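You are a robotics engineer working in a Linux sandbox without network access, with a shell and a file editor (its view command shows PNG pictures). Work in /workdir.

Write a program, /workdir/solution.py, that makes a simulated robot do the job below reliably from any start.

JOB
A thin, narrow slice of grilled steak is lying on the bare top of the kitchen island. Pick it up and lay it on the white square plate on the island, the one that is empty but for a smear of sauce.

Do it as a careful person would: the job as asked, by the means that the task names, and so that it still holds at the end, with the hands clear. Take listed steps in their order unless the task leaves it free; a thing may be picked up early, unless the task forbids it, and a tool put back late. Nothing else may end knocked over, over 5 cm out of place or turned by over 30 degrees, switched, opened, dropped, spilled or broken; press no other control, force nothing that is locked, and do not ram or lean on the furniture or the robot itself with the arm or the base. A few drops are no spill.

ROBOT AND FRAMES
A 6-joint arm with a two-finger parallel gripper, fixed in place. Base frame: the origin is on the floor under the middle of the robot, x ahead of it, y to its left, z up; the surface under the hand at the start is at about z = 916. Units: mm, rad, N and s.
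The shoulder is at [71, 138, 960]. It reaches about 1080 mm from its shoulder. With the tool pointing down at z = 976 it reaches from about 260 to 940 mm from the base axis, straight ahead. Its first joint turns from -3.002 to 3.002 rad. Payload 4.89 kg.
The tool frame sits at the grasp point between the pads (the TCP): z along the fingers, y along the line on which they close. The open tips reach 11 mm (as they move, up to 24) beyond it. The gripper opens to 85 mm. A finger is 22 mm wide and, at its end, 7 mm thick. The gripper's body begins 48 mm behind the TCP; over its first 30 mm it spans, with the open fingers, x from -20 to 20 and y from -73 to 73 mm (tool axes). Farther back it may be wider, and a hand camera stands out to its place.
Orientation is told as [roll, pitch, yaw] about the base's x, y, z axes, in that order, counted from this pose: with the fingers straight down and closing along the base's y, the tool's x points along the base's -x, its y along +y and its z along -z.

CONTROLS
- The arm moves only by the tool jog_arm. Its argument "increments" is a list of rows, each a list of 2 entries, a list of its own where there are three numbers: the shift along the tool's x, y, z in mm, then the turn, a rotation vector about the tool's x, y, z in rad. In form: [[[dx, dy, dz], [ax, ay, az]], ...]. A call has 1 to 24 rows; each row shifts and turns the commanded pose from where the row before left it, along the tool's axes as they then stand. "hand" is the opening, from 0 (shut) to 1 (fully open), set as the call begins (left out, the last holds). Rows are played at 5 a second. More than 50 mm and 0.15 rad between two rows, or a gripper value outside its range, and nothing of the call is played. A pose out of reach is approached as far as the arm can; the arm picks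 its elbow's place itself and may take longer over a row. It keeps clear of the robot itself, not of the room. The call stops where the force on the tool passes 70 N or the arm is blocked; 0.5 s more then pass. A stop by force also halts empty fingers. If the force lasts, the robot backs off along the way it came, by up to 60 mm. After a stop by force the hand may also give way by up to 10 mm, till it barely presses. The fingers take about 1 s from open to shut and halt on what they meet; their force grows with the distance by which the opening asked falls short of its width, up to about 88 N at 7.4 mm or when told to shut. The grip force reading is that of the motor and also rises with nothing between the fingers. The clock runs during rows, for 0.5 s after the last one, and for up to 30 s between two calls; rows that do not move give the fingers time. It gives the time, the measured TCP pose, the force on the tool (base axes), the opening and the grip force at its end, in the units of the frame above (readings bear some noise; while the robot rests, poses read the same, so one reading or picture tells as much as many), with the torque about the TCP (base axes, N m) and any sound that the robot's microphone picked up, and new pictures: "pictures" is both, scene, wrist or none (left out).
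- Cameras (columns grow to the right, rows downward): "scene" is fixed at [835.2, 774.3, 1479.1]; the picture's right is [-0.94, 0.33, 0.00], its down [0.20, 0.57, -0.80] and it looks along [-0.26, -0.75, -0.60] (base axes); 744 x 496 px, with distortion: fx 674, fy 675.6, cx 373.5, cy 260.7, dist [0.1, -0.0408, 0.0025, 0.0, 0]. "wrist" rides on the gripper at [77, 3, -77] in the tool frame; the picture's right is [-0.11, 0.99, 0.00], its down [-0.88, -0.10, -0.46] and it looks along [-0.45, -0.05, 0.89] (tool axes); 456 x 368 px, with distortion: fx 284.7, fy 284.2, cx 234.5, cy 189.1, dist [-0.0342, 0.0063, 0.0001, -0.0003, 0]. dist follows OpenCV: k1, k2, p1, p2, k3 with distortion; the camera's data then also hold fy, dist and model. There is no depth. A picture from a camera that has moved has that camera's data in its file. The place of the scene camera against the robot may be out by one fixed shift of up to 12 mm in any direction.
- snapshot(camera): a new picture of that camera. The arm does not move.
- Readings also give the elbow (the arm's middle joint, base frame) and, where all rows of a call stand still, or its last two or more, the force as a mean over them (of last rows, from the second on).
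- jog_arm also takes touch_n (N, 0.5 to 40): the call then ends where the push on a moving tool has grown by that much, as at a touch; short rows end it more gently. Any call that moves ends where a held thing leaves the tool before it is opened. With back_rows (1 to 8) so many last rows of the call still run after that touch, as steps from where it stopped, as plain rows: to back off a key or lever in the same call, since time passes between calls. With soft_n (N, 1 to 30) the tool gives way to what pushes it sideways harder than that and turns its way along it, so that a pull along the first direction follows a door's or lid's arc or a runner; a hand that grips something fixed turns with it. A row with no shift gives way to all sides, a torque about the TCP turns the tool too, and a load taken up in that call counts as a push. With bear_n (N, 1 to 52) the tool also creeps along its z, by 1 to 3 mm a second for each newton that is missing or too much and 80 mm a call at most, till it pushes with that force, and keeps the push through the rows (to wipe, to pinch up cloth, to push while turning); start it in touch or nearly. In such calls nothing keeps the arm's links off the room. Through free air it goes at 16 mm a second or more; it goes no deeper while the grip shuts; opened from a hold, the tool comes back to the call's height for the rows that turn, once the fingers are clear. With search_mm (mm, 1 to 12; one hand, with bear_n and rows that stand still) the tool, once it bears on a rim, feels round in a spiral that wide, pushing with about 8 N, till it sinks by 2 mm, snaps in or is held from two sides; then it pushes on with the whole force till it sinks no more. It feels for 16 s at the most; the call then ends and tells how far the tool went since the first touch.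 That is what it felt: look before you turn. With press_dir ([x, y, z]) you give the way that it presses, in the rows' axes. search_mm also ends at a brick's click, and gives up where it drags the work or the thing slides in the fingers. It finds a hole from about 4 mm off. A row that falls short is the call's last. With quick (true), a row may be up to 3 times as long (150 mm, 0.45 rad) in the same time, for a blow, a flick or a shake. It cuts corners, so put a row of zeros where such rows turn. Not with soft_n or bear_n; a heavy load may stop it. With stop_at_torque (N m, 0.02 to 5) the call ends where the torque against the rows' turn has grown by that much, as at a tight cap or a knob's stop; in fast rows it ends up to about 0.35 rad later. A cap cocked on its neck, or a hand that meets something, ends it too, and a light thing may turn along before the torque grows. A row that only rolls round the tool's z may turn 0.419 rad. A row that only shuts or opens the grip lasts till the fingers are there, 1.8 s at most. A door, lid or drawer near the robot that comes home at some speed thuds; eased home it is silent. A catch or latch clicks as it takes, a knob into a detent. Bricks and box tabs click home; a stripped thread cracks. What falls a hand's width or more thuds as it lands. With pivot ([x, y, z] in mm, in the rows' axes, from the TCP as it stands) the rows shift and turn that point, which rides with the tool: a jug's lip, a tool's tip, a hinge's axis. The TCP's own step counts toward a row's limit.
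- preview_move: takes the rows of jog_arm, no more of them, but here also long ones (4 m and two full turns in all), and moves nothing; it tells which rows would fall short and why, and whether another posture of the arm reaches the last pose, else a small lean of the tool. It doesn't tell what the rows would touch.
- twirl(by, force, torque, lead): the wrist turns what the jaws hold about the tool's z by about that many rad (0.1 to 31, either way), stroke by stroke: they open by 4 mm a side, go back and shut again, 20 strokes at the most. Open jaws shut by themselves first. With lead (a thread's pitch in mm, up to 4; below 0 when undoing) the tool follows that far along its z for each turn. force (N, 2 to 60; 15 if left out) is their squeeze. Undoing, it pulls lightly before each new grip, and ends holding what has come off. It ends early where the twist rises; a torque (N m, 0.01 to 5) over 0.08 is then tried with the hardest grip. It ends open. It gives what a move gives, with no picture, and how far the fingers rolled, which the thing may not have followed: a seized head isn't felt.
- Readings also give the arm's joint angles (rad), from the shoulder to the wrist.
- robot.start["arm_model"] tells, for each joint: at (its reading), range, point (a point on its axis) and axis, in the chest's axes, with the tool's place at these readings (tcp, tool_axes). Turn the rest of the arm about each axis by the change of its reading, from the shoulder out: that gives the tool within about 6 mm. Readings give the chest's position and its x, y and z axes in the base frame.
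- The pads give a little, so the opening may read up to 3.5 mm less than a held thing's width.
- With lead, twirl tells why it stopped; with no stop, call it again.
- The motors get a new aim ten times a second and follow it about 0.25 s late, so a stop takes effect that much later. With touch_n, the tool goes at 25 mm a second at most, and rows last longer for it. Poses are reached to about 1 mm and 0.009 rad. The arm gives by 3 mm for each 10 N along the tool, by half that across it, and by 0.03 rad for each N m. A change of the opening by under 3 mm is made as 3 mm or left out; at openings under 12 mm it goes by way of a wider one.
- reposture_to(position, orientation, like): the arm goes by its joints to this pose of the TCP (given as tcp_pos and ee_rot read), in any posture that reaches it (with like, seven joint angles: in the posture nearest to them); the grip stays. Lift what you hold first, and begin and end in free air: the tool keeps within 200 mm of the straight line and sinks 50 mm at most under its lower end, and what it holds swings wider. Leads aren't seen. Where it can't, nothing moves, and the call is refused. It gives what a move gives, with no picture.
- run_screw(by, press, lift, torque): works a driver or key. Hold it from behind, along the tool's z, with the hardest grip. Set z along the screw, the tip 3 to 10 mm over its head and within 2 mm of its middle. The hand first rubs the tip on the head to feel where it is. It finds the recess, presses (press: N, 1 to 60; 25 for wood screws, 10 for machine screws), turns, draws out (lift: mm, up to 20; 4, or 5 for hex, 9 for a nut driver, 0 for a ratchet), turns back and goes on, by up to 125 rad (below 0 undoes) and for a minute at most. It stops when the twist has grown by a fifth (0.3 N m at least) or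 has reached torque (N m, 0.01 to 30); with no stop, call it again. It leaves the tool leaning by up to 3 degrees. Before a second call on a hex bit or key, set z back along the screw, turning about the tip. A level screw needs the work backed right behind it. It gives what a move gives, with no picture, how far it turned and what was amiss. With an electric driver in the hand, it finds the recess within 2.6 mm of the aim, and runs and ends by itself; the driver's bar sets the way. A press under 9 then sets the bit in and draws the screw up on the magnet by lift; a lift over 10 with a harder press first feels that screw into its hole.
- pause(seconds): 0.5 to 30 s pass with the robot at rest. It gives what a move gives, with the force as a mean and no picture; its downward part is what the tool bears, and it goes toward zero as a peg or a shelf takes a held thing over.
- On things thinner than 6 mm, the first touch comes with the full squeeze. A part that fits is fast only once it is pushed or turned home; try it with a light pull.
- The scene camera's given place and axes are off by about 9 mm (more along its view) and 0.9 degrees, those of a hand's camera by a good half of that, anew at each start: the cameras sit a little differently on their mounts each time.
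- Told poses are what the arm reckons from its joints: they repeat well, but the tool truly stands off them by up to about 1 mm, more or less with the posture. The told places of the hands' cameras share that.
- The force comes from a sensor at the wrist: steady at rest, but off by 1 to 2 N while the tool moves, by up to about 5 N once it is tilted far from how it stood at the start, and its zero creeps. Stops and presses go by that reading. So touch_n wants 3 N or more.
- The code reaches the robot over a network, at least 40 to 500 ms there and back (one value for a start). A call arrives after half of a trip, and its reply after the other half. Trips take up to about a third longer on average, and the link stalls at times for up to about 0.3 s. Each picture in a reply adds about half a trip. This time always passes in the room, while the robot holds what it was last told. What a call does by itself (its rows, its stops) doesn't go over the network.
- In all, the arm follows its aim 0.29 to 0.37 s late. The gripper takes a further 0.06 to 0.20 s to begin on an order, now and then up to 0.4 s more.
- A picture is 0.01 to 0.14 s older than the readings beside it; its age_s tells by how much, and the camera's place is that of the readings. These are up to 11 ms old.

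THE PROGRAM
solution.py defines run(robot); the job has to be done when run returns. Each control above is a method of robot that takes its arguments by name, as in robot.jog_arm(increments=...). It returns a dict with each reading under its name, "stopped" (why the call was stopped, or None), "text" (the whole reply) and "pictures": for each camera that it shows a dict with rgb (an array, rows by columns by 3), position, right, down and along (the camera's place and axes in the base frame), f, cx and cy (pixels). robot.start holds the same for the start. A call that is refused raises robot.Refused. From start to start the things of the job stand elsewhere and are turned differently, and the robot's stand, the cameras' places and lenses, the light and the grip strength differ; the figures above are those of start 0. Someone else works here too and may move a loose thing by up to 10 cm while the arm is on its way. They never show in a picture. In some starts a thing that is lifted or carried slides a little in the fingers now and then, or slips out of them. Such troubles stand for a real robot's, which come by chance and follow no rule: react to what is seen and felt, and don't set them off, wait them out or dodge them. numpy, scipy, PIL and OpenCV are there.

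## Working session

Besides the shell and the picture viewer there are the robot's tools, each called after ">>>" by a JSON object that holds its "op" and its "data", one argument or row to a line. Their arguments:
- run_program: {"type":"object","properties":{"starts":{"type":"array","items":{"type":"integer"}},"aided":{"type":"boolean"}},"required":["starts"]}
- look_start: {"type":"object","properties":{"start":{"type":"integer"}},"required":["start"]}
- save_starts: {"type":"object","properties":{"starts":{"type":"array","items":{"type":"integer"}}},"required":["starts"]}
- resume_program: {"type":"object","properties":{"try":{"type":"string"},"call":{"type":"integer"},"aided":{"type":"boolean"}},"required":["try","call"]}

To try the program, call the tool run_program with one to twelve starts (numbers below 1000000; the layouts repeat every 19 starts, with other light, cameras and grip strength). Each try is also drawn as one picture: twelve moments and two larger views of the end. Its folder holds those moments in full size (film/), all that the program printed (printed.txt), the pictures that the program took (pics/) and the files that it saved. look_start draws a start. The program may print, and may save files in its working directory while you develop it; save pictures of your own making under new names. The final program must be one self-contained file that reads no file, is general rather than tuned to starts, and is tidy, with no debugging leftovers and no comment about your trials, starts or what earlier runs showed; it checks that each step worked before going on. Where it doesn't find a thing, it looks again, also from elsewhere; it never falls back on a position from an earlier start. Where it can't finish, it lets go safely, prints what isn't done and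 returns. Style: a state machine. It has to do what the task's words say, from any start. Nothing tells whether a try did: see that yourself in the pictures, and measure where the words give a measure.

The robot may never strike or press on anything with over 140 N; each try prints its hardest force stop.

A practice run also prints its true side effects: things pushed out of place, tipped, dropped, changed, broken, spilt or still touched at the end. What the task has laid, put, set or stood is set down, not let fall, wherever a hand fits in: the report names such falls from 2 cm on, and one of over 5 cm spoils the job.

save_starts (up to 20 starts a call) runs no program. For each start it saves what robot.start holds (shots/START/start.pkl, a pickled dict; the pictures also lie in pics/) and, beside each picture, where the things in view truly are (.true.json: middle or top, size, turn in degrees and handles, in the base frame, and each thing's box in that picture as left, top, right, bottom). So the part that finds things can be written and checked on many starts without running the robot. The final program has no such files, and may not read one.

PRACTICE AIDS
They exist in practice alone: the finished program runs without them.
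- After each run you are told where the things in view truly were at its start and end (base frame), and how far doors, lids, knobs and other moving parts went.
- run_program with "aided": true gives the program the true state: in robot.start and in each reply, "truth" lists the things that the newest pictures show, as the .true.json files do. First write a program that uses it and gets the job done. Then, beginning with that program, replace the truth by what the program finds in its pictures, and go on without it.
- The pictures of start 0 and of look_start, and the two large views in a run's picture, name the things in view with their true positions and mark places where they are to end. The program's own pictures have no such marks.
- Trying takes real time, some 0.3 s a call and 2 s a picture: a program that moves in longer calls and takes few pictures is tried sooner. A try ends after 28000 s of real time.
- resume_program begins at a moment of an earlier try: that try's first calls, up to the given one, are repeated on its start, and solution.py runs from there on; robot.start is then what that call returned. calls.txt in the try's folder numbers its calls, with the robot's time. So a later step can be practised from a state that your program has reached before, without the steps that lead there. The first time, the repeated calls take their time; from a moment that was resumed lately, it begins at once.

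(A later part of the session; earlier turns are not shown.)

View /workdir/dev/ends.png

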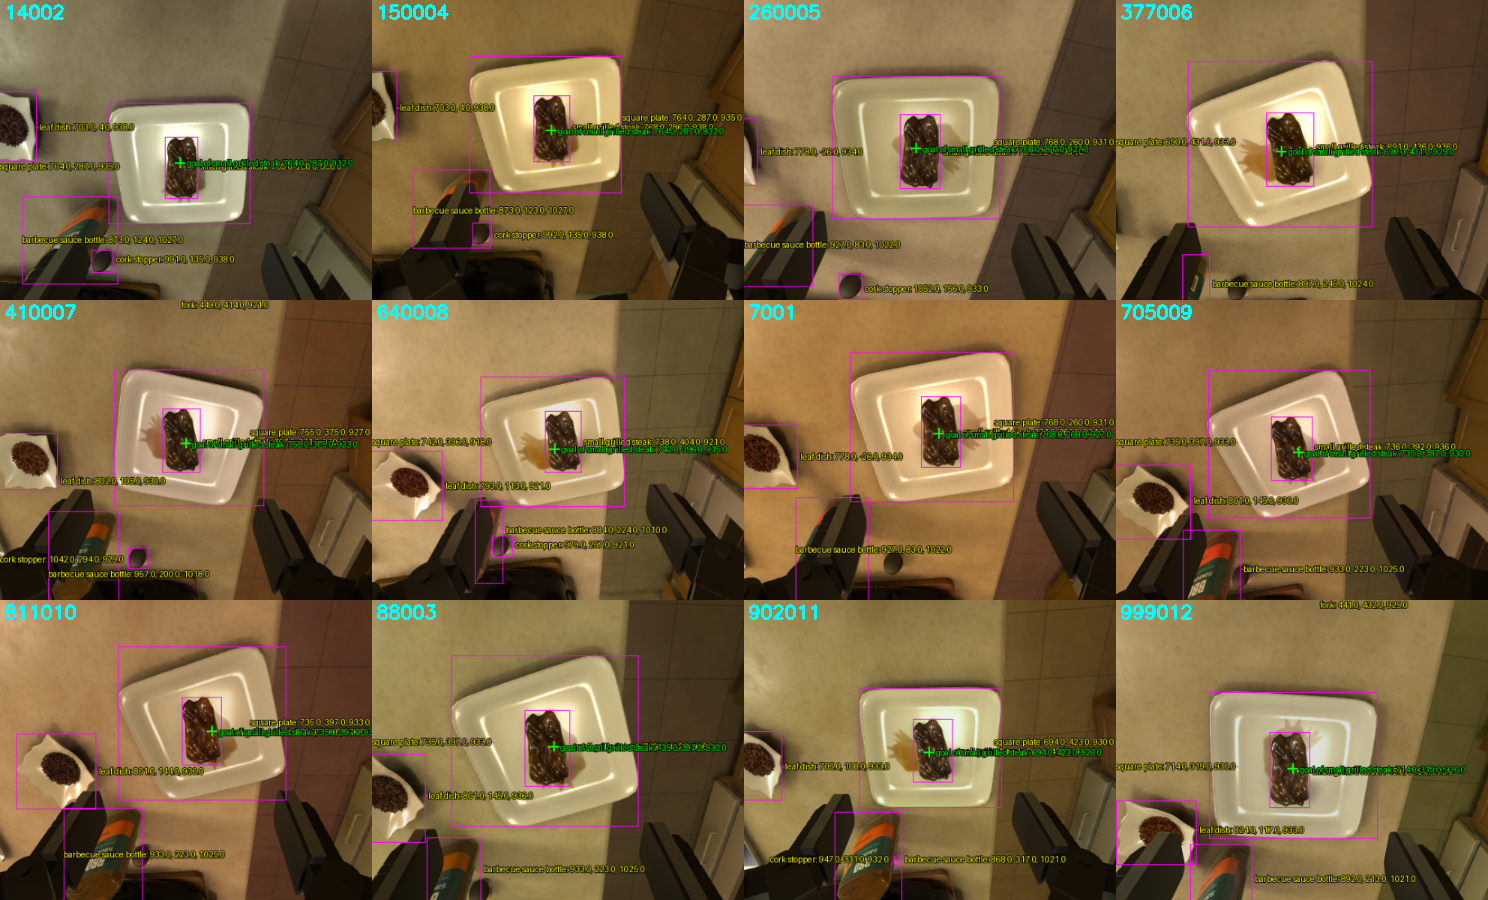

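View /workdir/dev/m.png

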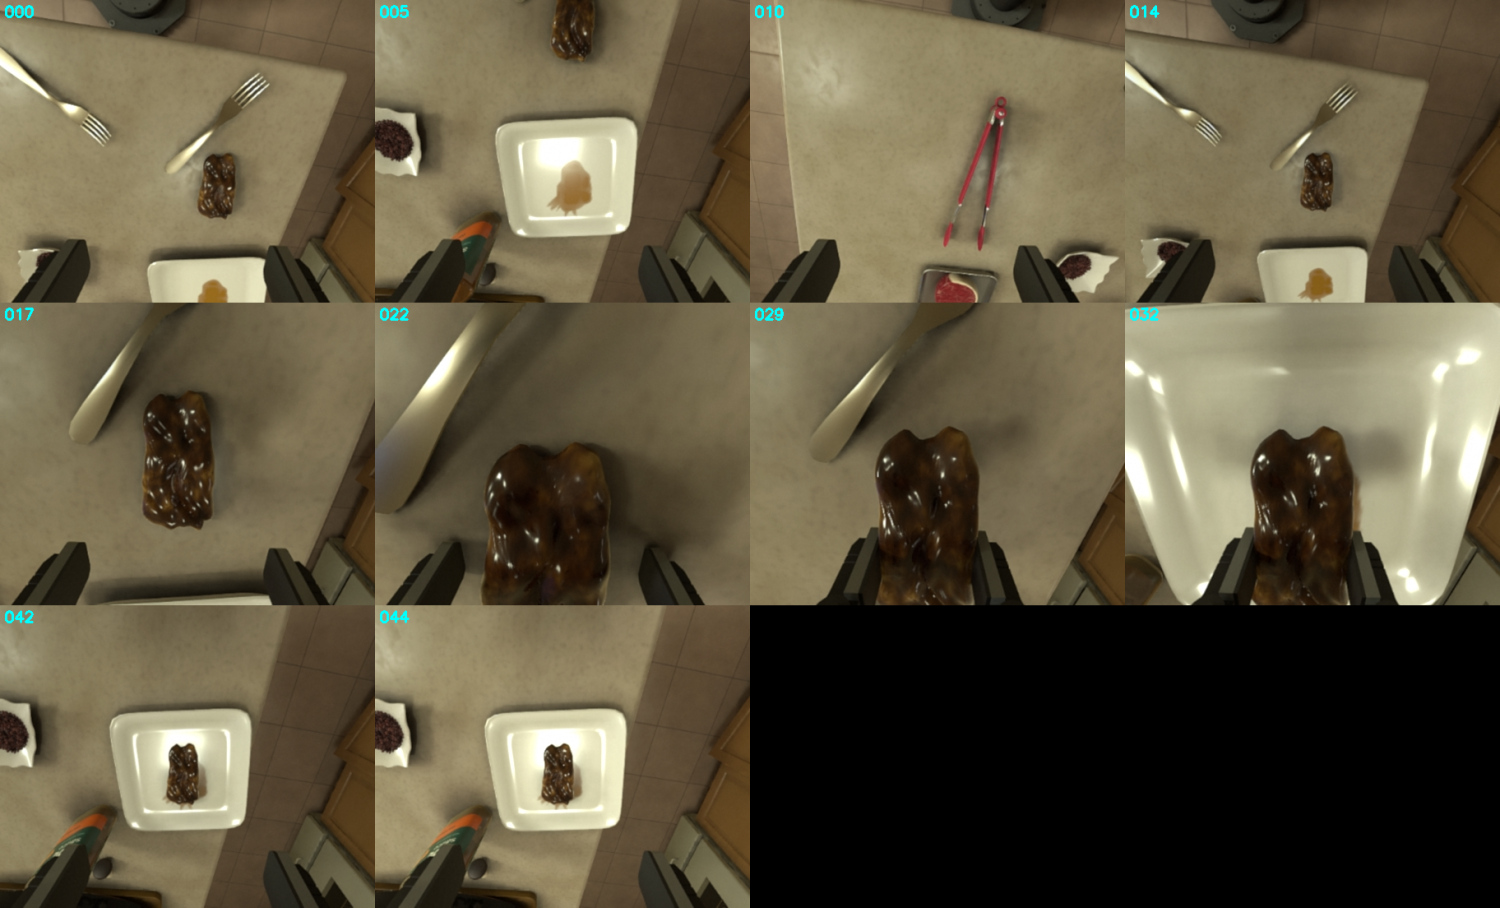

